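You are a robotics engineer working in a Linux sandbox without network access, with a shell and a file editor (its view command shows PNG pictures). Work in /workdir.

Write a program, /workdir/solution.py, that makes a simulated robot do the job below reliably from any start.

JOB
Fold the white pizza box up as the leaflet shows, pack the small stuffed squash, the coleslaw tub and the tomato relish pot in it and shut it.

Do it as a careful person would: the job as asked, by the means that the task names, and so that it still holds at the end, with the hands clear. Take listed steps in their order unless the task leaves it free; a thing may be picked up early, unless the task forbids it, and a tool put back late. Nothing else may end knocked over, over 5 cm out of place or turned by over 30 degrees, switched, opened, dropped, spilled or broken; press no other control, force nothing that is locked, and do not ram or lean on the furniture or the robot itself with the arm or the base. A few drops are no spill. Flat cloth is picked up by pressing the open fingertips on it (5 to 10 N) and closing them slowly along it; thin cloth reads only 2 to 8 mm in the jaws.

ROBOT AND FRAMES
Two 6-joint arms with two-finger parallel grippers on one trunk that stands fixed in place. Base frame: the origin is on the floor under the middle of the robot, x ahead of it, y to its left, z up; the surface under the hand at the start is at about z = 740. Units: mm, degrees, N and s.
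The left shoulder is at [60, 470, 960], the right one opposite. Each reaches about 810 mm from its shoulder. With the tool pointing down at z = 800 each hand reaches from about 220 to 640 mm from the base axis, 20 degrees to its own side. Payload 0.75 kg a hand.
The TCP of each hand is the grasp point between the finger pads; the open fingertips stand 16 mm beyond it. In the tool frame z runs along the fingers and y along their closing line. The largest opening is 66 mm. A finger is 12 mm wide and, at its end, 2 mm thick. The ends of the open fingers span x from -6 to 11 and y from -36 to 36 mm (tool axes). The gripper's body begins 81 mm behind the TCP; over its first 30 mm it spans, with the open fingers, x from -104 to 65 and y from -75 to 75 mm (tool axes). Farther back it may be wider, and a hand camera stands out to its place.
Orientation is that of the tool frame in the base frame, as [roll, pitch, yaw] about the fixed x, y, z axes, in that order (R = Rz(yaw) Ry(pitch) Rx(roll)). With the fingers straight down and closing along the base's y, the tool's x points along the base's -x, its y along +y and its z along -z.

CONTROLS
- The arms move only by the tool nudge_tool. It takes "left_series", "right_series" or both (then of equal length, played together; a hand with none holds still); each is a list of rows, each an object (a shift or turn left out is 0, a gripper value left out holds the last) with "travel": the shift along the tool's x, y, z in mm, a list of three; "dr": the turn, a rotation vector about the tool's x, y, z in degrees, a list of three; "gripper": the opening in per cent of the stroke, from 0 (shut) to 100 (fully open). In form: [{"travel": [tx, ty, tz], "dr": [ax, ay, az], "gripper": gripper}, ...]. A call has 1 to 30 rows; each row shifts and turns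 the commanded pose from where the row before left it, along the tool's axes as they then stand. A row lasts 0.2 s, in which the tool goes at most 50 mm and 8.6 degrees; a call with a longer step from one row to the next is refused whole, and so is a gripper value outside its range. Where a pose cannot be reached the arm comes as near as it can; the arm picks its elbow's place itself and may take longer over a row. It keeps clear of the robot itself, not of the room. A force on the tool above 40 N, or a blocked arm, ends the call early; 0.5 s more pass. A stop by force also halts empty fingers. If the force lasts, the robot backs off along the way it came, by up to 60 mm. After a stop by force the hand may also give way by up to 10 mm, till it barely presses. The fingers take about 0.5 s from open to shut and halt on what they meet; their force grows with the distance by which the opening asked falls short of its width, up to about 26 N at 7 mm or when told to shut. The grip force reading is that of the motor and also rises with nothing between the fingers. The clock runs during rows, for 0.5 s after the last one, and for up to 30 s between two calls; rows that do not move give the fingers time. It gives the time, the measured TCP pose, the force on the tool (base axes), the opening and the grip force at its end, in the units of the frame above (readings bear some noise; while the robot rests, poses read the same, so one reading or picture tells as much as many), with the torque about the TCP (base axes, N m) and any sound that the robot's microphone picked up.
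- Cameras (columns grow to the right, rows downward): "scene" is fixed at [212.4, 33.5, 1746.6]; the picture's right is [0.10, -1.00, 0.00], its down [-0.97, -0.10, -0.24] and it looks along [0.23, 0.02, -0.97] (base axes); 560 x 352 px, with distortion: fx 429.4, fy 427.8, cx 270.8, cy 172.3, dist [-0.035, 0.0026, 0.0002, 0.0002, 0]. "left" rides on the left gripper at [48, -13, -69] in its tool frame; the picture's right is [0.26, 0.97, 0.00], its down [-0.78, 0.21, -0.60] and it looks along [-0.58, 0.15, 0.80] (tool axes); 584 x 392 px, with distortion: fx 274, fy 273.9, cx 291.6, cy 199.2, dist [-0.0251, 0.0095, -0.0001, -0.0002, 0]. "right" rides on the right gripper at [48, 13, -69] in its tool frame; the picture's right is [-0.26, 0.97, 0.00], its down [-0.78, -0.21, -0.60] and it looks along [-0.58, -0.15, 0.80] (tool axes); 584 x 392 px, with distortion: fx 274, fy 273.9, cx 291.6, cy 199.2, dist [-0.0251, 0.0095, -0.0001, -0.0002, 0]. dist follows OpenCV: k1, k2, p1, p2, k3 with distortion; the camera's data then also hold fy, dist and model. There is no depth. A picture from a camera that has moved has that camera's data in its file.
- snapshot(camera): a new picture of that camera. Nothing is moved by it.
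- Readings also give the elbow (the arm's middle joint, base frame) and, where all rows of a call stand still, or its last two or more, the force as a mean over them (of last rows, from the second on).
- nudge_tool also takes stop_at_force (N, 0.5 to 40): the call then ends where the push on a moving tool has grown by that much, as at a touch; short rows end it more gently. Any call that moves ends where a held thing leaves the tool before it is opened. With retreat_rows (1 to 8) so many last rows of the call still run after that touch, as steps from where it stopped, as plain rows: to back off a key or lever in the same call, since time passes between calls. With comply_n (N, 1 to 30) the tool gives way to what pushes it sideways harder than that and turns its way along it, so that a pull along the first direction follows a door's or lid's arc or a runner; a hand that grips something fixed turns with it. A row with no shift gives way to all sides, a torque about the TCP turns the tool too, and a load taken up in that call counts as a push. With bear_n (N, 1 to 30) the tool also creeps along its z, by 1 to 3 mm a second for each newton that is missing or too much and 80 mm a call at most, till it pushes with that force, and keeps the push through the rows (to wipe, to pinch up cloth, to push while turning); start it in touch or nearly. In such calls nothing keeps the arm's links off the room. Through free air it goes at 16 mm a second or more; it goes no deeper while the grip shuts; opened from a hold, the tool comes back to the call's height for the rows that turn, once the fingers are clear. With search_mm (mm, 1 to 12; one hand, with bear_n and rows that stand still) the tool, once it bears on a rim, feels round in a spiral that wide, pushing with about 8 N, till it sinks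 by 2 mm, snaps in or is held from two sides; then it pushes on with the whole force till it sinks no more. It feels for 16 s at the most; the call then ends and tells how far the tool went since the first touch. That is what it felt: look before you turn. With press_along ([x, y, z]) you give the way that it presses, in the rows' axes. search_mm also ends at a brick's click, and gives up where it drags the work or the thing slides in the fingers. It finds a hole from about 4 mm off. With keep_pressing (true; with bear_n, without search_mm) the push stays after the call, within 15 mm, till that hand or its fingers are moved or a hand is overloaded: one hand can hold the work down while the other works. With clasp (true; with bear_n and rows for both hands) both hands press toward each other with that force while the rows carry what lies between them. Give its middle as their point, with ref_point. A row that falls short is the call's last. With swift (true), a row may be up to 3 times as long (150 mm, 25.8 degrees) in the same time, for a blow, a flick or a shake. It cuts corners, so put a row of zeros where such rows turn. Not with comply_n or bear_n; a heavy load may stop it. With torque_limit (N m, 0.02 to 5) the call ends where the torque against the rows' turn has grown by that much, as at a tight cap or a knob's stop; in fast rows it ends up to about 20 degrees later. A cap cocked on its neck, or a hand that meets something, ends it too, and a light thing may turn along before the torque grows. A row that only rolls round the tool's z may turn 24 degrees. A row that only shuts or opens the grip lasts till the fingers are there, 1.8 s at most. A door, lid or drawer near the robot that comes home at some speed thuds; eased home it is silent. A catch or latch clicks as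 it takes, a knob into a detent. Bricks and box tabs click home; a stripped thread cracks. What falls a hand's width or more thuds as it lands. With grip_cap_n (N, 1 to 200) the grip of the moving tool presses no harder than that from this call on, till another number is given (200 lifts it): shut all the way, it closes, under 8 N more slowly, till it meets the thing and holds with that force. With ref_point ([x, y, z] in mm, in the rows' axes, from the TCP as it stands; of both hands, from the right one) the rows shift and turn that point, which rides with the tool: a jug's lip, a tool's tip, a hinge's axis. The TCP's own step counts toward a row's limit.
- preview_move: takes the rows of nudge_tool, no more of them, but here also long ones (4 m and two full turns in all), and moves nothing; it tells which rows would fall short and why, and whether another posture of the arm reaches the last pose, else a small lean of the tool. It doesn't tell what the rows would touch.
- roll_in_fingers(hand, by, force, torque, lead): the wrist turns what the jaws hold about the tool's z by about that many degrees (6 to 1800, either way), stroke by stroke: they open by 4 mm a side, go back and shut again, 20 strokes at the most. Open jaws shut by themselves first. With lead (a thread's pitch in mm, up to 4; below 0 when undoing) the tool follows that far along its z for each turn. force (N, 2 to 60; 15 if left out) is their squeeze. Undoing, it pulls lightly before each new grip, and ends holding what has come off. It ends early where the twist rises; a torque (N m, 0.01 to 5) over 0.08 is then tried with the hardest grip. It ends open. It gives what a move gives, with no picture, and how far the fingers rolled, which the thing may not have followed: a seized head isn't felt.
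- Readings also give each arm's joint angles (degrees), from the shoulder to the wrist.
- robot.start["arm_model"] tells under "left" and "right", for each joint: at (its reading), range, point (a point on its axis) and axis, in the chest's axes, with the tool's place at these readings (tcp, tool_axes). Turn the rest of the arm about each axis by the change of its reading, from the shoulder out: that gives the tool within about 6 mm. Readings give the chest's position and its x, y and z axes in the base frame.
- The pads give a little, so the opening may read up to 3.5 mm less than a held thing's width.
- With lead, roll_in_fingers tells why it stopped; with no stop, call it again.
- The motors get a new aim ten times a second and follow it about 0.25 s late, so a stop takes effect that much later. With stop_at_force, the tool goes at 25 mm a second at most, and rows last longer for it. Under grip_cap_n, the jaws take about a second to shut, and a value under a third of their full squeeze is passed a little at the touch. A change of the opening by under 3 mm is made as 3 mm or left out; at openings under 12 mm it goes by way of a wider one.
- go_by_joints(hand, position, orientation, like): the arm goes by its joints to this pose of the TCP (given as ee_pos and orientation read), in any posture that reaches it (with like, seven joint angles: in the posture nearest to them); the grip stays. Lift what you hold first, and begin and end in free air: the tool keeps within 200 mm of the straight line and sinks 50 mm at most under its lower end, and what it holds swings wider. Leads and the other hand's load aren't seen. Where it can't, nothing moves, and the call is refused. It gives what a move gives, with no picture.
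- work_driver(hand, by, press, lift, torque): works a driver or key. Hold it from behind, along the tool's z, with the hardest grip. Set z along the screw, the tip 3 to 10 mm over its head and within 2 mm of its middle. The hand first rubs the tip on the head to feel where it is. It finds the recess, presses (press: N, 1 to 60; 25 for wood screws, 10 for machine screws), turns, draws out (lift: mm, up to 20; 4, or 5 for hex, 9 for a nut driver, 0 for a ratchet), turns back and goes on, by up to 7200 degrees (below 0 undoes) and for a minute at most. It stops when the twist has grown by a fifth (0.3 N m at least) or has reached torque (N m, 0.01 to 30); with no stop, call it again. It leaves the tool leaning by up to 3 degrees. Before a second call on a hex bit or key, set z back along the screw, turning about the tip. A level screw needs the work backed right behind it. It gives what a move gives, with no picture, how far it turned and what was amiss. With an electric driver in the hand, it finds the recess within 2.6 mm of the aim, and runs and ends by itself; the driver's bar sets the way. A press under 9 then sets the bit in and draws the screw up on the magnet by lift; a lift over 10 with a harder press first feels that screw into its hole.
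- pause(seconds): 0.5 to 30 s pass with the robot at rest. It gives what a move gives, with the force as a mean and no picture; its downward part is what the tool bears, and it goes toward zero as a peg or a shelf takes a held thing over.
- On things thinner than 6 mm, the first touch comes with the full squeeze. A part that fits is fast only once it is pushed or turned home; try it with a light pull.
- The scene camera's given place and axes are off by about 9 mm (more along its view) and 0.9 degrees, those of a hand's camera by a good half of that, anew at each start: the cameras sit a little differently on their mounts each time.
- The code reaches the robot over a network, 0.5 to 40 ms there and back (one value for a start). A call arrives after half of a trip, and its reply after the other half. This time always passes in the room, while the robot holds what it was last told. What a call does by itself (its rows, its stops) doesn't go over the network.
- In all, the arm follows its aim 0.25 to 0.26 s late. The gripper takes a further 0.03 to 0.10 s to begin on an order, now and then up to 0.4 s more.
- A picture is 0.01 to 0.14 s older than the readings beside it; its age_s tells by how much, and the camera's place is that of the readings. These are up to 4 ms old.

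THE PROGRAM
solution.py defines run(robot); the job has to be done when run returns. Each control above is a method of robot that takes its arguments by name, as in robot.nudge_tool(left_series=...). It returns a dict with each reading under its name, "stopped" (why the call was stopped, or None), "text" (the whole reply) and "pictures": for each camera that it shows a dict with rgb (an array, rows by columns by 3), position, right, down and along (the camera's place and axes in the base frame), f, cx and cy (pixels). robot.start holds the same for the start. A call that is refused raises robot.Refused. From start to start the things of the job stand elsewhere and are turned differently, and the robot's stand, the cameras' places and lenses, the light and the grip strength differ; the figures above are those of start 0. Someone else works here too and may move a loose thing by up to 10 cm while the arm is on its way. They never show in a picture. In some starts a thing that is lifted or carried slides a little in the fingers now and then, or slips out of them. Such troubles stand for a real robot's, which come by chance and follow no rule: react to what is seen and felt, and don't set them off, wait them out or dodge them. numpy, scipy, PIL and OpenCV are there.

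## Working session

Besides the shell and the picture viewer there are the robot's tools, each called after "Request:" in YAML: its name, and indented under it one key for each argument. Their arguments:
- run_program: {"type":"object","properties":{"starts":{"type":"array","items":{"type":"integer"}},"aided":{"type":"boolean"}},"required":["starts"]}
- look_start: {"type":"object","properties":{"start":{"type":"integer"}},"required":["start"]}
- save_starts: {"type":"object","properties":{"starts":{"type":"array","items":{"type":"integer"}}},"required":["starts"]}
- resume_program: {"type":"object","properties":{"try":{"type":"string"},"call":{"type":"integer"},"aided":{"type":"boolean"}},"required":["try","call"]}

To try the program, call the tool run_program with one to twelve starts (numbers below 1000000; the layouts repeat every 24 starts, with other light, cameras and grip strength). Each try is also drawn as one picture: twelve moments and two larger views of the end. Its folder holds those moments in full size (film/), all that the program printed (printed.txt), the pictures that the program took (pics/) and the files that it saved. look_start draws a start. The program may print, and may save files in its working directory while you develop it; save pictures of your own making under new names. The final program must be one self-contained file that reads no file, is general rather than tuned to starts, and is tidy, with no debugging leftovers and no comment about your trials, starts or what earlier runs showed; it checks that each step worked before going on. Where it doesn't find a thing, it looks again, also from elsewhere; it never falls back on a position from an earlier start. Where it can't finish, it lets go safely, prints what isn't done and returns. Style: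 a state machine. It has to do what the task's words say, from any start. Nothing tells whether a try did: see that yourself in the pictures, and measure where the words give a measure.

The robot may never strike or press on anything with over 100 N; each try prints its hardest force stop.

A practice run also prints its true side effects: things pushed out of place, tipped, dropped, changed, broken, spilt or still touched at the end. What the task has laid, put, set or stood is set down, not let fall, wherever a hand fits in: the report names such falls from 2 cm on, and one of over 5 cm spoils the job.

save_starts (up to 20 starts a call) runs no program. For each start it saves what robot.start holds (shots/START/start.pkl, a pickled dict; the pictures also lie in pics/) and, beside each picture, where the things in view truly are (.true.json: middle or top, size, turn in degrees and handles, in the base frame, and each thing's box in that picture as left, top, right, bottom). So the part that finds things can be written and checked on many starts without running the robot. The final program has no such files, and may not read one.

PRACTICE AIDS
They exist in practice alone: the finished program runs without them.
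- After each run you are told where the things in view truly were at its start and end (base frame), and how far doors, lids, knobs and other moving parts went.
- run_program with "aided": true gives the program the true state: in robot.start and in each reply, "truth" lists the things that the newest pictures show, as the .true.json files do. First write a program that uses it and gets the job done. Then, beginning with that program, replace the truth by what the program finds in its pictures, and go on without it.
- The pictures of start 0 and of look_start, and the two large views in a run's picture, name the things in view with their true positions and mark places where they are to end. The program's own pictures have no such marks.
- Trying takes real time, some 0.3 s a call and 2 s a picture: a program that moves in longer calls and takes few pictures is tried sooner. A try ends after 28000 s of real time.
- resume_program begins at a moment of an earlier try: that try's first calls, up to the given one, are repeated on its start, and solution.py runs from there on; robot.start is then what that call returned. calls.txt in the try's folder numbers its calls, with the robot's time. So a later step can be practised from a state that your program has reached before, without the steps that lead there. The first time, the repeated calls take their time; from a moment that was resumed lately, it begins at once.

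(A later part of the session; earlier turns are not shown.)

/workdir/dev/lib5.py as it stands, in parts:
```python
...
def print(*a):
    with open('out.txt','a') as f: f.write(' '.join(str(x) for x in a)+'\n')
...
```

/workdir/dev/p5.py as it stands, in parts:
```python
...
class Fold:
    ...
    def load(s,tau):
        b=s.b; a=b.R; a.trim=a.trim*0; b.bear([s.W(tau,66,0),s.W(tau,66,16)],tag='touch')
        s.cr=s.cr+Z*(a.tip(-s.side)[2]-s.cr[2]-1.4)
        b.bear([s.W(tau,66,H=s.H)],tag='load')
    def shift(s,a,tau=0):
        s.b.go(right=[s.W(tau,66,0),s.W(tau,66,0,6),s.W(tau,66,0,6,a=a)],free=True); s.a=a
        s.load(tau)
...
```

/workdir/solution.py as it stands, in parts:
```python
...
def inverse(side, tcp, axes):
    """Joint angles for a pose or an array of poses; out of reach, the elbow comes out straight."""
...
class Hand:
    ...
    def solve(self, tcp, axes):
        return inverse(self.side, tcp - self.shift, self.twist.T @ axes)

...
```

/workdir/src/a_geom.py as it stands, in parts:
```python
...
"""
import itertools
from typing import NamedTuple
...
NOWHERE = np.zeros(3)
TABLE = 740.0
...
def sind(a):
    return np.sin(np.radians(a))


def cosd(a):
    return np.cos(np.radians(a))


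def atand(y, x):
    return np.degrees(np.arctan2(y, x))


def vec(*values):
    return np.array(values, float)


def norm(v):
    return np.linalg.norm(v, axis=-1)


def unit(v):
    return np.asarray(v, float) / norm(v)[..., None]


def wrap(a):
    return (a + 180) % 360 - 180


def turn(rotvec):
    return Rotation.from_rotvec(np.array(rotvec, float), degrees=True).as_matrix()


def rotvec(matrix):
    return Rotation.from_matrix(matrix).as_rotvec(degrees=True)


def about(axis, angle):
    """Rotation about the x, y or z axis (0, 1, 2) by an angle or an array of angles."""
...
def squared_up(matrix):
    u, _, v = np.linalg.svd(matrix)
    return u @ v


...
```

View /workdir/v/m.png

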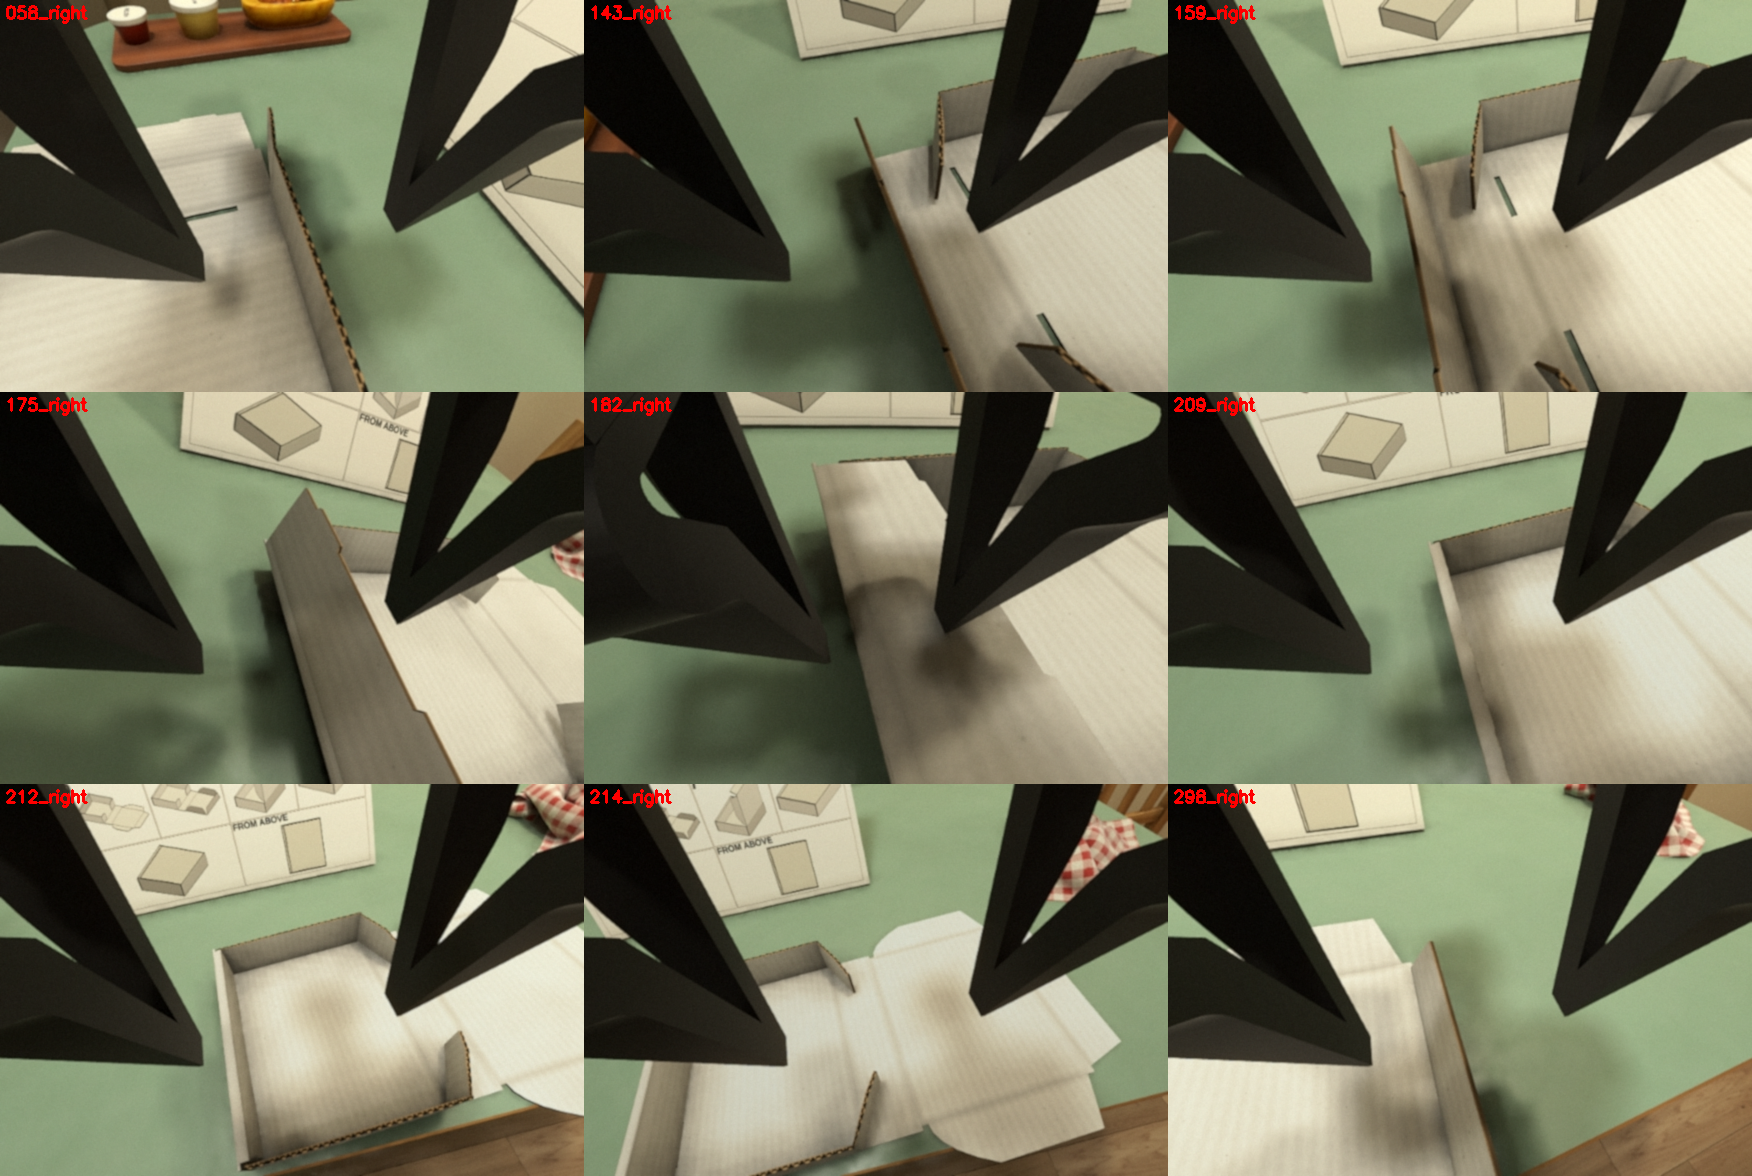

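```bash
cd /workdir
cat > src/c_card.py <<'E'


# ---------------------------------------------------------------- the box

CARD = 2.8
SIDE_X, WALL_Y, EAR_Y, WALL = 101.5, 86.6, 83.3, 49.0
LID_X, LID_LENGTH = 97.3, 163.1
(BASE, NEAR_SIDE, FAR_SIDE, NEAR_FRONT_EAR, FAR_FRONT_EAR, NEAR_BACK_EAR, FAR_BACK_EAR,
 FRONT, TOP, INNER, BACK, LID, NEAR_WING, FAR_WING, FLAP) = range(15)
SIDES = {-1: NEAR_SIDE, 1: FAR_SIDE}
WINGS = {-1: NEAR_WING, 1: FAR_WING}
EARS = {(-1, 1): NEAR_FRONT_EAR, (1, 1): FAR_FRONT_EAR, (-1, -1): NEAR_BACK_EAR, (1, -1): FAR_BACK_EAR}


class Panel(NamedTuple):
    """A panel of the flat blank: x points away from the robot and y to the front wall."""
    parent: int
    crease: np.ndarray
    out: np.ndarray
    outline: np.ndarray


def blank():
    def panel(parent, crease, out, outline, sx=1):
        flip = vec(sx, 1, 1)
        return Panel(parent, vec(*crease, CARD / 2) * flip, out * flip, (np.array(outline) * flip[:2])[::sx])

    def strip(near, near_y, far, far_y):
        return [(near, near_y), (far, far_y), (-far, far_y), (-near, near_y)]

    def pair(parent, crease, out, outline):
        return [panel(parent[sx] if isinstance(parent, dict) else parent, crease, out, outline, sx)
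                for sx in (-1, 1)]

    return [
        panel(BASE, (0, 0), X, strip(SIDE_X, -WALL_Y, SIDE_X, WALL_Y)),
        *pair(BASE, (SIDE_X, 0), X, [(SIDE_X, -EAR_Y), (150.1, -EAR_Y), (150.1, EAR_Y), (SIDE_X, EAR_Y)]),
        *pair(SIDES, (126, EAR_Y), Y, [(104.4, EAR_Y), (148.2, EAR_Y), (148.2, 122), (138.2, 142.4), (104.4, 142.4)]),
        *pair(SIDES, (126, -EAR_Y), -Y,
              [(104.4, -140.1), (138.3, -140.1), (148.2, -120), (148.2, -EAR_Y), (104.4, -EAR_Y)]),
        panel(BASE, (0, WALL_Y), Y, strip(SIDE_X, WALL_Y, SIDE_X, 135.6)),
        panel(FRONT, (0, 135.6), Y, strip(98.5, 135.6, 98.1, 142.4)),
        panel(TOP, (0, 142.4), Y, strip(98.1, 142.4, 95.7, 188.6)),
        panel(BASE, (0, -WALL_Y), -Y, strip(SIDE_X, -135.6, SIDE_X, -WALL_Y)),
        panel(BACK, (0, -135.6), -Y, strip(LID_X, -298.7, LID_X, -135.6)),
        *pair(LID, (LID_X, -232), X, [(LID_X, -292), (137.5, -276), (137.5, -186.5), (128.5, -169.5), (121, -158),
                                      (113, -149.5), (105, -144.5), (LID_X, -142.6)]),
        panel(LID, (0, -298.7), -Y, strip(80.4, -339.2, 92, -298.7))]


PANELS = blank()
TABS = [np.array([(39, 188.6), (73, 188.6), (73, 191.5), (39, 191.5)])[::sx] * (sx, 1) for sx in (-1, 1)]
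SLOTS = [np.array([(38, 77), (38, 81.5), (74, 81.5), (74, 77)])[::sx] * (sx, 1) for sx in (-1, 1)]


def carried_by():
    """Which panels (rows) each crease (columns) carries."""
    table = np.eye(len(PANELS))
    for index, panel in enumerate(PANELS):
        table[index] = np.maximum(table[index], table[panel.parent])
    table[:, BASE] = 0
    return table


CARRIED = carried_by()


class Box(NamedTuple):
    """Where the box lies, how far each crease is bent, and how well that is known."""
    centre: np.ndarray
    yaw: float
    angles: np.ndarray = np.zeros(len(PANELS))
    doubts: np.ndarray = np.full(len(PANELS), .7)

    @property
    def axes(self):
        return about(2, self.yaw)

    def at(self, *point):
        return self.centre + self.axes @ vec(*point)

    def local(self, point):
        return (point - self.centre) @ self.axes

    def bent(self, panel, angle, doubt):
        angles, doubts = self.angles.copy(), self.doubts.copy()
        angles[panel], doubts[panel] = angle, doubt
        return self._replace(angles=angles, doubts=doubts)

    def moved(self, shift, spin=0, pivot=None):
        pivot = self.centre if pivot is None else vec(*pivot[:2], TABLE)
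        centre = pivot + about(2, spin) @ (self.centre - pivot) + vec(*shift[:2], 0)
        return self._replace(centre=centre, yaw=self.yaw + spin)

    def frames(self):
        """Origin and axes that take each panel from the flat blank to where it is."""
        bends = turn(np.cross([panel.out for panel in PANELS], Z) * self.angles[:, None])
        origins, axes = [self.centre], [self.axes]
        for panel, bend in zip(PANELS[1:], bends[1:]):
            origins.append(origins[panel.parent] + axes[panel.parent] @ (panel.crease - bend @ panel.crease))
            axes.append(axes[panel.parent] @ bend)
        return np.array(origins), np.array(axes)


class Sheet:
    """The card as convex plates, with points along their edges and across their faces."""

    PLANES = 10

    def __init__(self):
        plates = list(enumerate(panel.outline for panel in PANELS)) + [(INNER, tab) for tab in TABS]
        self.owner = np.array([index for index, _ in plates])
        planes, marks, spots = [], [], []
        for index, outline in plates:
            sides = []
            for a, b in self._sides(outline):
                crease = self._crease(index, a, b)
                out = np.cross(unit(b - a), Z)
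                sides.append((*out, out @ a, crease is None))
                for point in self._along(a, b):
                    marks.append((index, BASE, *point, *unit(b - a)))
                    if crease != index:
                        marks.append((index, crease or BASE, *(point + CARD * Z), *unit(b - a)))
            planes.append(([(*Z, CARD, 0), (*-Z, 0, 0)] + sides * 2)[:self.PLANES])
            middle = outline.mean(0)
            spots += [(index, *(middle + share * (corner - middle)), CARD / 2)
                      for corner in outline for share in (.4, .8) if np.ptp(outline, axis=0).min() > 20]
        self.first_slot = len(marks)
        marks += [(BASE, BASE, *(point + CARD * Z), *unit(b - a))
                  for slot in SLOTS for a, b in self._sides(slot) for point in self._along(a, b)]
        planes, marks, spots = np.array(planes), np.array(marks), np.array(spots)
        self.normals, self.offsets, self.cut = planes[..., :3], planes[..., 3], planes[..., 4] > 0
        self.panel, self.valley = marks[:, 0].astype(int), marks[:, 1].astype(int)
        self.points, self.tangents = marks[:, 2:5], marks[:, 5:]
        self.spot_panel, self.spots = spots[:, 0].astype(int), spots[:, 1:]

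    @staticmethod
    def _sides(outline):
        corners = np.column_stack([outline, np.zeros(len(outline))])
        return zip(corners, np.roll(corners, -1, 0))

    @staticmethod
    def _along(a, b):
        count = int(round(norm(b - a) / 8))
        return [a + (b - a) * (k + .5) / count for k in range(count)]

    @staticmethod
    def _crease(index, a, b):
        """The panel whose crease runs along this side, if any."""
        for other, panel in enumerate(PANELS):
            if other != BASE and index in (other, panel.parent):
                if max(abs((end - panel.crease) @ panel.out) for end in (a, b)) < .1:
                    return other
        return None

    def shades(self, frames, eye, rays):
        """How far each ray goes until it meets card, and about how dark the card looks there."""
        origins, axes = frames[0][self.owner], frames[1][self.owner]
        normals = np.einsum("kij,kmj->kmi", axes, self.normals)
        room = self.offsets - np.einsum("kmi,ki->km", normals, eye - origins)
        rate = np.einsum("kmi,ni->mkn", normals.astype("f4"), rays.astype("f4"), optimize=True) + np.float32(1e-9)
        reach = room.T[..., None].astype("f4") / rate
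        entries = np.where(rate < 0, reach, np.float32(-1))
        entry = entries.max(0)
        entry[(entry > np.where(rate > 0, reach, np.float32(1e9)).min(0)) | (entry < 0)] = 1e9
        plate, each = entry.argmin(0), np.arange(len(rays))
        plane = entries[:, plate, each].argmax(0)
        upward = normals[plate, np.minimum(plane, 1), 2]
        return entry[plate, each], np.where(self.cut[plate, plane], 1.3, np.minimum(.55 * (1 - upward), .75))


SHEET = Sheet()
E
cat > src/d_see.py <<'E'


# ---------------------------------------------------------------- seeing the box

class View:
    """A picture freed of distortion, with its camera's place in the room."""

    DIRECTIONS = 16

    def __init__(self, picture, eye, axes, pivot):
        self.eye, self.axes, self.pivot = eye, axes, pivot
        self.focal, self.middle = vec(picture["f"], picture["fy"]), vec(picture["cx"], picture["cy"])
        lens = np.array([[picture["f"], 0, picture["cx"]], [0, picture["fy"], picture["cy"]], [0, 0, 1]])
        self.rgb = cv2.undistort(np.asarray(picture["rgb"], np.uint8), lens, vec(*picture["dist"]))
        self.size = vec(*self.rgb.shape[1::-1])
        smooth = cv2.GaussianBlur(self.rgb.astype("f4"), (0, 0), .8)
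        red, green, blue = cv2.split(smooth * (200 / np.percentile(smooth.reshape(-1, 3)[::7], 97, axis=0)).astype("f4"))
        self.green = (green - red) / (green + red + 20) / .08
        self.shade = -np.log(blue + 15) / .3
        self.dark = np.maximum(red, green) < 66
        solid = cv2.morphologyEx(self.dark.astype("u1"), cv2.MORPH_OPEN, np.ones((8, 8), "u1"))
        self.hidden = cv2.dilate(solid, np.ones((9, 9), "u1")).astype("f4")
        self.hidden[:3] = self.hidden[-3:] = self.hidden[:, :3] = self.hidden[:, -3:] = 1
        self._votes = {}

    def pixels(self, points):
        seen = (points - self.eye) @ self.axes
        return seen[..., :2] / np.maximum(seen[..., 2:], 1) * self.focal + self.middle

    def rays(self, pixels):
        flat = (pixels - self.middle) / self.focal
        return unit(np.concatenate([flat, np.ones_like(flat[..., :1])], -1)) @ self.axes.T

    def on_level(self, pixels, height):
        rays = self.rays(pixels)
        return self.eye + rays * (height - self.eye[2]) / np.minimum(rays[..., 2:], -1e-3)

    def nudged(self, rise, tilt):
        """The same picture with the camera raised, and tilted about its pivot."""
        other, spin = copy.copy(self), turn([*tilt, 0])
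        other.pivot = self.pivot + rise * Z
        other.eye, other.axes = other.pivot + spin @ (self.eye - self.pivot), spin @ self.axes
        return other

    @staticmethod
    def sample(image, pixels):
        pixels = pixels.astype("f4")
        return cv2.remap(image, pixels[..., 0], pixels[..., 1], cv2.INTER_LINEAR, borderMode=cv2.BORDER_REPLICATE)

    def votes(self, slack):
        """Half-size maps of how well an edge of each kind and direction, or a face, fits within some pixels."""
        if slack not in self._votes:
            disc = cv2.getStructuringElement(cv2.MORPH_ELLIPSE, (slack | 1, slack | 1))
            clear, maps = 1 - self.hidden[::2, ::2], []
            for channel in (self.green, self.shade):
                dx, dy = (cv2.Sobel(cv2.pyrDown(channel), cv2.CV_32F, *d, scale=.25) for d in ((1, 0), (0, 1)))
                for angle in np.arange(self.DIRECTIONS) * 360 / self.DIRECTIONS:
                    c, s = float(cosd(angle)), float(sind(angle))
                    step = np.clip(2.2 * (c * dx + s * dy - 1.4 * np.abs(c * dy - s * dx)) - .2, 0, 1) * clear
                    maps.append((cv2.blur(cv2.dilate(step, disc), (3, 3)) - .35) * clear)
            maps.append(-cv2.erode((self.green[::2, ::2] > .6) * clear, disc))
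            self._votes[slack] = np.array(maps, "f4")
        return self._votes[slack]


class Edges:
    """The edges of the box that a view should show, each with the way its picture gets greener or darker."""

    def __init__(self, view, box):
        self.frames = origins, axes = box.frames()
        inward = np.array([panel.out for panel in PANELS]) * np.tan(np.radians(np.clip(box.angles, 0, 130) / 2))[:, None]
        flat = SHEET.points - CARD / 2 * inward[SHEET.valley]
        points = origins[SHEET.panel] + np.einsum("nij,nj->ni", axes[SHEET.panel], flat)
        pixels = view.pixels(points)
        index = np.flatnonzero(np.all((pixels > -40) & (pixels < view.size + 40), 1)
                               & ((points - view.eye) @ view.axes[:, 2] > 40))
        points, pixels = points[index], pixels[index]
        along = view.pixels(points + np.einsum("nij,nj->ni", axes[SHEET.panel[index]], SHEET.tangents[index])) - pixels
        normals = unit(along[:, ::-1] * [1, -1] + 1e-9)
        distance = norm(points - view.eye)
        aside = normals * np.maximum(.7 * view.focal[0] / distance, .6)[:, None]
        reach, shade = SHEET.shades(self.frames, view.eye, view.rays(np.concatenate([pixels + aside, pixels - aside])))
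        reach, shade = reach.reshape(2, -1), shade.reshape(2, -1)
        rim = reach.max(0) > 1e8
        step = np.where(rim, np.sign(reach[0] - reach[1]), shade[0] - shade[1])
        slot = index >= SHEET.first_slot
        step[slot] = 1
        keep = (np.abs(reach.min(0) - distance) < 5) & (np.abs(step) > .15) & ~(slot & rim)
        self.points, self.panel, self.rim = points[keep], SHEET.panel[index][keep], rim[keep]
        self.normals = (normals * np.sign(step)[:, None])[keep]
        self.weights = (np.minimum(norm(along), 1) * np.where(rim, 1, np.minimum(.8 * np.abs(step), .6)))[keep]

    def measure(self, view, window):
        """How far each edge lies from its place along its normal, how clear it is, and whether it is in sight."""
        pixels = view.pixels(self.points)
        steps = np.arange(-window - 2, window + 2.1, .5)
        line = pixels[:, None] + steps[:, None] * self.normals[:, None]
        along = self.normals[:, None, ::-1] * [1.5, -1.5]
        profile = sum(np.where(self.rim[:, None], view.sample(view.green, line + k * along),
                               view.sample(view.shade, line + k * along)) for k in (-1, 0, 1)) / 3
        clear = view.sample(view.hidden, line)[:, 3:-3] < .5
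        rise, steps = (profile[:, 6:] - profile[:, :-6]) * clear, steps[3:-3]
        before, peak, after = rise[:, :-2], rise[:, 1:-1], rise[:, 2:]
        worth = (peak >= before) * (peak > after) * (before != 0) * (after != 0) * np.clip(2.5 * peak - .3, 0, 1)
        each, best = np.arange(len(pixels)), np.argmax(worth * np.exp(-(steps[1:-1] / window) ** 2), 1)
        a, b, c = before[each, best], peak[each, best], after[each, best]
        offsets = steps[1:-1][best] + .25 * np.clip((a - c) / np.minimum(a - 2 * b + c, -1e-6), -1, 1)
        return offsets, worth[each, best], clear[:, len(steps) // 2]

    def slopes(self, view, pivot):
        """Pixels along the normals for each mm or degree of the box's place, the camera's error and the creases."""
        seen = (self.points - view.eye) @ view.axes
        scaled = self.normals * view.focal / seen[:, 2:]
        pull = np.column_stack([scaled, -(scaled * seen[:, :2]).sum(1) / seen[:, 2]]) @ view.axes.T
        origins, axes = self.frames
        creases = origins + np.einsum("kij,kj->ki", axes, [panel.crease for panel in PANELS])
        hinges = np.einsum("kij,kj->ki", axes, np.cross([panel.out for panel in PANELS], Z))
        bends = (np.cross(self.points[:, None] - creases, pull[:, None]) * hinges).sum(2) * CARRIED[self.panel]
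        turns = np.column_stack([np.cross(self.points - pivot, pull)[:, 2],
                                 -np.cross(self.points - view.pivot, pull)[:, :2], bends])
        return np.column_stack([pull * [1, 1, -1], np.radians(turns)])


class Fit(NamedTuple):
    """The box and the corrected view that explain a picture."""
    box: Box
    view: View
    score: float
    share: float  # of the edges in sight, those that were found
    blur: float  # how unsure the box's place is under the view's pivot
    found: np.ndarray  # for each panel, the found and the missed edges
    missed: np.ndarray


def refine(view, expected, start, doubt, windows=(7, 5, 3, 2.5, 2)):
    """Draw the box onto the edges near it. doubt: of its place and yaw, and of the camera's height and tilt."""
    place, yaw, rise, tilt = doubt
    spread = np.concatenate([[place, place, rise, yaw, tilt, tilt], expected.doubts])
    pivot = vec(*view.pivot[:2], TABLE)
    change = np.concatenate([(start.at(*expected.local(pivot)) - pivot)[:2], [0, start.yaw - expected.yaw, 0, 0],
                             start.angles - expected.angles])

    def state():
        box = expected.moved(change[:2], change[3], pivot)._replace(angles=expected.angles + change[6:])
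        return box, view.nudged(change[2], change[4:6])

    for window in windows:
        box, seen = state()
        edges = Edges(seen, box)
        if len(edges.points) < 5:
            return Fit(box, seen, -np.inf, 0, np.inf, *np.zeros((2, len(PANELS))))
        offsets, worth, in_sight = edges.measure(seen, window)
        slopes, step = edges.slopes(seen, pivot + vec(*change[:2], 0)), np.zeros(len(change))
        for scale in (.7 * window, .45 * window, .3 * window):
            weights = edges.weights * worth / (1 + ((offsets - slopes @ step) / scale) ** 2) ** 2 / .8 ** 2
            normal = slopes.T @ (slopes * weights[:, None]) + np.diag(spread ** -2.)
            step = np.linalg.solve(normal, slopes.T @ (weights * offsets) - change / spread ** 2)
        change = change + step
    box, seen = state()
    left = np.sqrt(np.diag(np.linalg.inv(normal)))
    hits = worth / (1 + ((offsets - slopes @ step) / 1.3) ** 4)
    found, missed = (np.bincount(edges.panel, edges.weights * in_sight * w, len(PANELS)) for w in (hits, 1 - hits))
    score = found.sum() - .5 * missed.sum() - np.log1p((change / spread) ** 2 / 2).sum()
    return Fit(box._replace(doubts=left[6:]), seen, score, found.sum() / (found.sum() + missed.sum() + 1),
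               norm(left[:2]), found, missed)


def search(view, box, reach, spin, pitch):
    """The best place for a box of this shape within some mm and degrees, tried pitch mm apart, and its score."""
    edges = Edges(view, box)
    spots = edges.frames[0][SHEET.spot_panel] + np.einsum("nij,nj->ni", edges.frames[1][SHEET.spot_panel], SHEET.spots)
    if len(edges.points) < 5:
        return -np.inf, box
    pivot = np.average(edges.points, 0, edges.weights)
    votes = view.votes(int(np.clip(pitch * view.focal[0] / norm(pivot - view.eye) * .8, 2, 15)))
    heading = np.round(atand(*edges.normals.T[::-1]) * View.DIRECTIONS / 360).astype(int) % View.DIRECTIONS
    layers = np.concatenate([heading + View.DIRECTIONS * ~edges.rim, np.full(len(spots), len(votes) - 1)])
    weights = np.concatenate([edges.weights, np.ones(len(spots))]).astype("f4")
    points = np.concatenate([edges.points, spots])
    steps = pitch * np.arange(-int(reach / pitch), int(reach / pitch) + 1)
    shifts = np.array([(x, y, 0) for x in steps for y in steps if np.hypot(x, y) <= reach + pitch / 2])
    moves, results = (shifts @ view.axes).astype("f4")[:, None], []
    for angle in pitch / 2 * np.arange(-int(2 * spin / pitch), int(2 * spin / pitch) + 1):
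        seen = ((pivot + (points - pivot) @ about(2, angle).T - view.eye) @ view.axes).astype("f4")
        depth = np.maximum(seen[:, 2] + moves[..., 2], 1)
        column, row = (np.clip((seen[:, k] + moves[..., k]) / depth * float(view.focal[k] / 2) + float(view.middle[k] / 2 + .5),
                               0, votes.shape[2 - k] - 1).astype("i4") for k in (0, 1))
        scores = votes[layers, row, column] @ weights
        results.append((scores.max(), box.moved(shifts[scores.argmax()], angle, pivot)))
    return max(results, key=lambda result: result[0])


def locate(view, expected, doubt):
    """Find the box in a view: a search over its place and its least known creases, then a fine fit."""
    place, yaw = doubt[:2]
    unsure = [panel for panel in np.argsort(-expected.doubts) if expected.doubts[panel] > 3]

    def bendings(box, panel, pitch):
        reach = int(2.2 * expected.doubts[panel] / pitch)
        angles = expected.angles[panel] + pitch * np.arange(-reach, reach + 1)
        return [box.bent(panel, angle, expected.doubts[panel]) for angle in angles if angle > -pitch]

    def ranked(results):
        return [box for _, box in sorted(results, key=lambda result: -result[0])]

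    pitch = float(np.clip(place / 2.5, 3, 10))
    shapes = bendings(expected, unsure[0], 10) if unsure else [expected]
    turns = 12 * np.arange(-int(yaw / 6), int(yaw / 6) + 1)
    starts = ranked(search(view, shape.moved(NOWHERE, angle), 2.5 * place, min(2.5 * yaw, 7 if len(turns) > 1 else 15), pitch)
                    for shape in shapes for angle in turns)
    fits = []
    for box in starts[:3]:
        if pitch > 5:
            box = search(view, box, pitch, pitch / 2, 3)[1]
        for panel in sorted(unsure):
            box = ranked(search(view, shape, 0, 0, 4) for shape in bendings(box, panel, 5))[0]
        fits.append(refine(view, expected, box, doubt))
    return max(fits, key=lambda fit: fit.score)


def camera_mount(side, picture):
    """Where a hand's camera sits in the tool frame, from the outlines of the open fingers against the card."""
    axes = squared_up(np.array([[-.259 * side, .966, 0], [-.776, -.208 * side, -.596], [-.576, -.154 * side, .803]]).T)
    view = View(picture, vec(48, 13 * side, -69), axes, NOWHERE)
    eye, marks = view.eye, []
    for s in (-1, 1):
        inner, outer, end = vec(-.31, s * 33, 14.64), vec(9.5, s * 35.08, 14.64), vec(9.5, s * 33, 14.64)
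        for corner, run, out in ((inner, vec(-.365, s * .101, -1), -X), (outer, vec(.201, s * .434, -1), X)):
            marks += [(corner + t * run, run, out) for t in np.linspace(3, 35, 9)]
        marks += [(inner + t * (end - inner), X, Z) for t in np.linspace(.2, .7, 5)]
    points, runs, outs = np.swapaxes(marks, 0, 1)
    bright = cv2.GaussianBlur(view.rgb[..., 1].astype("f4"), (0, 0), .7)

    def project(error):
        view.eye, view.axes = eye + error[:3], axes @ turn(error[3:])
        return view.pixels(points)

    error = np.zeros(6)
    for window, scale in ((45, 10), (30, 5), (15, 3), (8, 1.5), (4, .5), (3, .3)):
        pixels = project(error)
        normals = unit((view.pixels(points + .1 * runs) - pixels)[:, ::-1] * [1, -1])
        normals *= np.sign(((view.pixels(points + .1 * outs) - pixels) * normals).sum(1))[:, None]
        steps = np.arange(-window - 2, window + 2.1, .25)
        profile = view.sample(bright, pixels[:, None] + steps[:, None] * normals[:, None])
        rise = (profile[:, 12:-4] - profile[:, 4:-12]) * (profile[:, :-16] < .55 * profile[:, 16:])
        found, clear = pixels + steps[8:-8][rise.argmax(1)][:, None] * normals, rise.max(1) > 15
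        error = least_squares(lambda e: np.concatenate([((project(e) - found) * normals).sum(1) * clear, e[:3] * .1, e[3:] * 2]),
                              error, loss="cauchy", f_scale=scale).x
    agreed = np.mean(clear & (norm(project(error) - found) < 1.2))
    return view.eye, view.axes, agreed
E
sed -i 's/^import itertools/import copy\nimport itertools/' src/a_geom.py
cat > build.sh <<'E'
#!/bin/bash
# build.sh [dev file]: core.py = library for offline tests; solution.py = library (+ dev hook)
cd /workdir; cat src/*.py > dev/core.py; cat src/*.py ${1:+dev/$1.py} > solution.py
E
chmod +x build.sh; cat src/*.py > dev/core.py
cat > dev/t1.py <<'E'
from core import *
import pickle,time
np.set_printoptions(precision=1,suppress=True,linewidth=200)
def draw(fit,name=None):
    v=fit.view; im=cv2.resize(v.rgb,None,fx=2,fy=2,interpolation=cv2.INTER_CUBIC); e=Edges(v,fit.box); o,w,s=e.measure(v,2); p=v.pixels(e.points)
    for pi,n,oi,wi,si,r in zip(p,e.normals,o,w,s,e.rim):
        c=(120,120,120) if not si else ((0,0,255) if r else (0,200,255)) if wi>.3 and abs(oi)<1.3 else (255,0,0)
        cv2.line(im,tuple(np.int32((pi*2+.5)*4)),tuple(np.int32(((pi+n*2.5)*2+.5)*4)),c,1,cv2.LINE_AA,2)
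    return im
if __name__=='__main__':
  res=[]
  for st in (0,7,18,22):
    D=pickle.load(open(f'../runs/083_start{st}/data.pkl','rb')); t=[t for d in D for t in d['truth'] or [] if t['name']=='white pizza box'][0]
    box=Box(vec(*t['centre'][:2],740),wrap(t['yaw']-180)); print(st,box[:2]); M={}
    for d in D:
        if d['cam']=='scene' or d['op']<60: continue
        s=1 if d['cam']=='right' else -1; e,a,q=camera_mount(s,d['pic']); M.setdefault(s,[]).append((q,e,a)); print('  ',d['tag'],e,np.round(rotvec(M[s][0][2].T@a),2).tolist(),round(q,2))
    for d in D:
        if d['cam']=='scene' or d['tag'][1] not in '012345678': continue
        s=1 if d['cam']=='right' else -1; _,e,a=max(M[s],key=lambda m:m[0]); t0=time.time()
        v=View(d['pic'],d['tcp']+d['axes']@e,d['axes']@a,d['tcp']); f=locate(v,box,(12,3,6,3)); f=refine(f.view,f.box._replace(doubts=box.doubts*.3,angles=box.angles),f.box,(30,10,30,10),(4,3,2))
        Q=about(2,box.yaw-f.box.yaw); tcp=box.centre+Q@(f.view.pivot-f.box.centre); ax=Q@f.view.axes@a.T
        print(d['tag'],'%.0f %.2f %.2f'%(f.score,f.share,f.blur),'dp',tcp-d['tcp'],'dR',rotvec(ax@d['axes'].T),'q',inverse(s,d['tcp'],d['axes']),'%.2fs'%(time.time()-t0))
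        res.append((st,s,d['tcp'],d['axes'],tcp,ax,f.share)); cv2.imwrite(f"../v/f{st}_{d['tag']}.png",draw(f)[::-1,::-1,::-1])
  pickle.dump(res,open('cal.pkl','wb'))
E
cd dev; python3 t1.py
```

```text
0 (array([437., -16., 740.]), -5.0)
   r0 [ 40.   11.9 -62.2] [0.0, 0.0, 0.0] 0.96
   r1 [ 40.   12.  -62.1] [-0.01, -0.07, 0.01] 1.0
   r2 [ 39.9  11.9 -62.2] [0.03, -0.05, -0.0] 0.93
   r3 [ 39.9  12.1 -62.1] [0.03, -0.18, -0.02] 0.93
   r4 [ 40.   12.1 -62.1] [-0.03, -0.15, -0.0] 0.96
   r8 [ 40.   12.3 -62.1] [-0.1, -0.25, 0.02] 0.96
   l0 [ 46.   -4.2 -64.7] [0.0, 0.0, 0.0] 1.0
   l1 [ 46.   -4.3 -64.8] [0.04, 0.04, 0.0] 0.98
   l2 [ 46.   -4.3 -64.8] [0.05, 0.02, -0.01] 1.0
   small stuffed squash [ 45.9  -4.2 -64.8] [0.06, -0.02, -0.02] 1.0
   coleslaw tub [ 45.9  -4.2 -65. ] [0.09, 0.03, 0.02] 0.76
   tomato relish pot [ 45.9  -4.2 -65. ] [0.12, 0.06, 0.03] 0.8
r0 87 0.72 0.83 dp [ 2.4 -1.3 -2.7] dR [-2.7 -0.8 -2.2] q [ 42.4  28.9  74.4  -6.4  83.5 -41.4] 0.14s
r1 104 0.80 0.96 dp [ 3.3 -4.3 -4. ] dR [-2.9 -0.4 -1.8] q [47.3 30.7 71.8  6.3 84.8 41.4] 0.13s
r2 84 0.84 1.50 dp [ 0.3 -1.3 -3.5] dR [-2.8 -0.1 -2.1] q [ 38.7  35.8  66.7   0.1  77.5 -95.8] 0.10s
r3 82 0.92 1.02 dp [ 2.1 -5.6 -3.9] dR [-2.3 -0.6 -1.9] q [47.7 30.8 75.6 -0.2 73.6 97.7] 0.09s
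r4 61 0.70 1.73 dp [ 3.4 -1.5 -3.3] dR [-2.3 -0.9 -1.9] q [ 59.6  42.3  70.5  -0.6  67.2 -25.2] 0.08s
r6 48 0.93 4.47 dp [ 9.9 -6.8 -2.9] dR [ 1.  -1.4  0. ] q [ 60.6  42.4  73.8 -39.9  54.8  -3.2] 0.08s
r8 59 0.87 1.50 dp [-0.4 -6.1 -4.2] dR [-1.2  2.3  0.4] q [47.9 53.7 52.3 27.8 48.1 39. ] 0.07s
l0 84 0.84 1.89 dp [ 2.5 -0.4 -2.9] dR [ 0.5  1.  -1.7] q [48.6 23.5 88.4 -0.9 58.2  0.4] 0.12s
l1 74 0.73 0.86 dp [ 4.   2.  -2.7] dR [ 1.   0.8 -1.4] q [ 64.6  30.1  81.7 -14.8  59.8  57.5] 0.11s
l2 72 0.70 0.74 dp [ 0.6 -1.8 -2.7] dR [ 0.1  0.9 -1.9] q [ 31.9  29.1  83.8  12.4  57.3 -51.8] 0.12s
7 (array([320., -24., 740.]), -1.0)
   r0 [ 47.6  14.4 -72.8] [0.0, 0.0, 0.0] 0.96
   r1 [ 47.8  14.2 -72.7] [-0.11, 0.09, -0.02] 1.0
   r2 [ 47.8  14.5 -72.7] [-0.1, -0.08, -0.04] 0.91
   r3 [ 47.7  14.4 -72.8] [-0.04, -0.0, -0.02] 0.96
   r5 [ 47.8  14.2 -72.8] [-0.08, 0.1, -0.03] 1.0
   r8 [ 47.9  14.7 -72.6] [-0.27, -0.17, 0.0] 0.78
   l0 [ 46.8 -17.1 -70.7] [0.0, 0.0, 0.0] 1.0
   l1 [ 46.7 -17.1 -70.7] [0.06, 0.02, 0.01] 1.0
   l2 [ 46.9 -17.1 -70.6] [-0.15, -0.02, -0.01] 1.0
   small stuffed squash [ 46.9 -17.1 -70.6] [-0.13, -0.03, -0.04] 0.98
   coleslaw tub [ 46.8 -17.1 -70.6] [-0.06, -0.02, -0.02] 0.89
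   tomato relish pot [ 46.8 -17.1 -70.6] [-0.08, -0.01, 0.0] 1.0
r0 83 0.77 1.10 dp [-3.9  6.1 -4.8] dR [ 2.5 -1.2 -6.2] q [ 51.3  14.   98.   -6.1  75.2 -35.7] 0.11s
r1 83 0.79 1.25 dp [-2.6  3.9 -3.3] dR [ 1.6 -0.4 -6.6] q [56.9 16.2 94.9  7.5 75.3 45.8] 0.13s
r2 35 0.59 2.67 dp [-4.1  7.2 -2.9] dR [ 2.1 -0.6 -6.4] q [ 47.2  19.6  93.5   0.2  67.1 -92. ] 0.12s
r3 69 0.92 1.47 dp [-3.5  2.3 -2.7] dR [ 2.5 -0.3 -6.5] q [ 57.9  17.   97.6  -0.1  65.2 104.1] 0.10s
r5 46 0.74 2.14 dp [-4.2  4.6 -0.9] dR [ 2.2 -0.5 -6.4] q [ 49.6  54.5  49.7   0.4  77.  -40.2] 0.07s
r6 40 0.89 5.61 dp [-10.6  13.3  -2.8] dR [ 4.1  1.3 -6.2] q [ 72.9  31.4  94.7 -44.5  51.3  11.3] 0.09s
r8 57 0.85 1.67 dp [1.6 2.9 0.6] dR [ 1.6  2.4 -7. ] q [57.3 37.4 83.  34.1 33.1 33.7] 0.07s
l0 83 0.83 1.85 dp [ 2.5 -3.  -2.9] dR [ 0.6 -1.  -1.3] q [ 59.2  12.  106.1  -1.3  52.3   1. ] 0.12s
l1 66 0.75 1.17 dp [ 4.2 -3.  -0.1] dR [ 0.2 -0.9 -1.4] q [ 75.7  19.  100.9 -16.   52.3  60.2] 0.11s
l2 60 0.65 0.83 dp [-0.4 -2.8 -3.2] dR [ 0.9 -0.6 -1.1] q [ 42.   18.5 101.3  13.5  51.  -54.6] 0.13s
18 (array([ 511., -321.,  740.]), 9.0)
   r0 [ 45.6  10.4 -66.6] [0.0, 0.0, 0.0] 1.0
   r1 [ 45.6  10.4 -66.6] [0.07, 0.0, 0.01] 1.0
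   r2 [ 45.6  10.4 -66.6] [0.01, -0.02, 0.0] 1.0
   r3 [ 45.6  10.5 -66.6] [0.02, -0.03, -0.0] 1.0
   r4 [ 45.6  10.5 -66.6] [-0.01, -0.05, 0.02] 1.0
   r5 [ 45.6  10.3 -66.7] [0.06, 0.04, -0.0] 1.0
   r7 [ 45.6  10.5 -66.6] [0.03, -0.04, -0.01] 1.0
   r8 [ 45.6  10.4 -66.7] [0.01, 0.01, -0.01] 0.93
   l0 [ 51.9 -10.3 -73.9] [0.0, 0.0, 0.0] 1.0
   l1 [ 52.  -10.1 -73.9] [-0.02, -0.07, 0.04] 0.87
   l2 [ 51.9 -10.3 -74. ] [0.06, 0.02, -0.01] 0.91
   coleslaw tub [ 51.8 -10.5 -74. ] [0.1, 0.14, -0.02] 1.0
   tomato relish pot [ 52.1 -10.3 -73.9] [-0.1, -0.01, 0.03] 0.98
r0 101 0.78 0.77 dp [ 1.1  1.1 -2.8] dR [-1.3  0.6  1.4] q [  3.   25.8  80.7  -9.8  72.5 -92.9] 0.11s
r1 123 0.84 0.89 dp [ 2.4 -1.6 -2.7] dR [-1.   0.4  1.5] q [  7.2  20.1  89.9  -2.5  80.2 -11.4] 0.12s
r2 94 0.86 1.32 dp [-0.6  1.5 -2.8] dR [-1.6  0.3  1.2] q [   3.5   33.8   69.8   -0.2   76.1 -145.2] 0.11s
r3 93 0.89 0.94 dp [ 1.9 -2.9 -3. ] dR [-0.9  0.2  1.7] q [ 6.7 19.4 94.1  0.1 66.6 42.7] 0.08s
r4 66 0.75 1.63 dp [ 0.4  0.6 -2.2] dR [-1.3  0.1  1.7] q [ 18.8  16.5 116.2  -0.4  46.8 -80.1] 0.08s
r5 48 0.74 1.59 dp [ 0.8 -3.8 -3.8] dR [-0.4  0.2  1.6] q [ 14.8  58.4  40.4   0.1  82.3 -84. ] 0.07s
r6 42 0.90 5.44 dp [ 4.9 -4.7 -2.6] dR [-0.5  0.9  3.2] q [ 19.2  17.4 120.2 -35.2   9.1 -47.4] 0.08s
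r7 48 0.85 1.26 dp [ 0.9 -3.6 -1.2] dR [-0.9  0.1  1.8] q [29.5 39.  77.  -1.1 64.7 21.4] 0.08s
r8 56 0.87 1.70 dp [-1.9 -7.1  0.1] dR [-0.6  0.9  2.4] q [ 14.2  35.8  87.1  40.4  60.2 -15.9] 0.07s
l0 84 0.75 1.11 dp [ 4.1  0.6 -3.5] dR [ 1.1  1.3 -0.7] q [59.8 41.  57.7 -0.4 71.8  0.9] 0.12s
l1 56 0.80 1.84 dp [ 7.5  2.6 -2.6] dR [ 1.8  0.8 -0.3] q [ 75.2  41.7  61.2 -13.   67.9  55.2] 0.12s
l2 79 0.79 1.27 dp [ 0.5 -1.5 -3. ] dR [ 0.3  1.3 -0.8] q [ 42.8  41.   62.6  12.2  66.6 -49.4] 0.12s
22 (array([ 311., -292.,  740.]), -2.0)
   r0 [ 51.1   9.5 -66.6] [0.0, 0.0, 0.0] 0.93
   r1 [ 51.1   9.7 -66.6] [-0.02, -0.14, -0.03] 1.0
   r2 [ 51.1  10.  -66.7] [-0.01, -0.29, -0.03] 0.76
   r3 [ 51.2   9.3 -66.7] [-0.01, 0.08, -0.01] 1.0
   r5 [ 51.2   9.5 -66.7] [-0.05, -0.01, -0.02] 1.0
   r7 [ 51.2   9.8 -66.6] [-0.06, -0.19, -0.02] 1.0
   r8 [ 51.2   9.5 -66.7] [-0.01, -0.03, -0.02] 0.96
   l0 [ 53.7 -20.  -81.7] [0.0, 0.0, 0.0] 1.0
   l1 [ 53.7 -20.  -81.9] [0.02, -0.01, -0.06] 0.78
   l2 [ 53.8 -20.  -81.7] [-0.06, -0.01, -0.04] 0.98
   small stuffed squash [ 53.7 -20.  -81.8] [-0.01, 0.0, 0.01] 0.93
   coleslaw tub [ 53.7 -20.  -81.7] [-0.04, 0.04, -0.02] 0.93
   tomato relish pot [ 53.7 -20.  -81.7] [-0.02, 0.02, -0.01] 1.0
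r0 76 0.72 0.90 dp [-2.5  1.5 -5.2] dR [ 2.3  2.3 -1.7] q [ 11.6 -13.8 132.2 -11.3  64.  -71.2] 0.12s
r1 68 0.59 1.04 dp [-0.1  0.5 -2.6] dR [ 2.3  2.1 -1.4] q [ 21.7 -17.2 135.3   2.2  71.4  12.7] 0.13s
r2 61 0.82 1.68 dp [-1.8  3.  -2.2] dR [ 1.6  2.2 -1.5] q [  10.    -4.5  126.8   -0.1   57.9 -127.9] 0.10s
r3 70 0.84 1.52 dp [-1.6 -3.  -3.6] dR [ 1.9  1.5 -1.4] q [ 22.2 -16.4 138.4  -0.3  57.5  69.3] 0.08s
r5 32 0.59 1.61 dp [-2.8  0.8  4. ] dR [-0.4  2.8 -2.6] q [ 24.6  21.8 110.   -0.   49.5 -63.8] 0.07s
r6 48 0.89 2.67 dp [  7.1 -20.4  -4.5] dR [ 0.4  1.2 -1.8] q [ 52.6  -1.8 150.1 -72.9  29.4  29.4] 0.07s
r7 49 0.85 1.23 dp [ 0.5 -8.7 -0.7] dR [ 0.9  2.3 -1.7] q [ 47.   19.8 112.4  -0.   48.6  48.8] 0.08s
r8 54 0.85 1.63 dp [ 7.3 -1.2  1.4] dR [ 1.6  1.4 -2.2] q [ 29.5   9.9 133.1  63.3  33.2 -22.3] 0.07s
l0 83 0.74 0.73 dp [ 0.8 -9.8 -6.4] dR [ 1.2 -6.3 -4.5] q [72.  41.5 56.8 -0.1 71.7  1.9] 0.15s
l1 -8 0.22 26.50 dp [-15.4   7.8 -22.7] dR [-3.1 -6.1  1.7] q [ 86.8  42.1  61.1 -12.9  67.7  55.2] 0.13s
l2 66 0.76 1.81 dp [-2.8 -7.6 -7.5] dR [ 2.8 -5.7 -4.6] q [ 54.1  40.8  62.9  12.   66.3 -49. ] 0.13s
```

```bash
cd /workdir; python3 - <<'E'
import cv2,numpy as np
ims=[cv2.imread(f'v/f{n}.png') for n in('18_r1','18_l0','22_l1','7_r5')]
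cv2.imwrite('v/m.png',cv2.resize(np.vstack([np.hstack(ims[:2]),np.hstack(ims[2:])]),None,fx=.8,fy=.8,interpolation=cv2.INTER_AREA))
E
```

```text
(no output)
```

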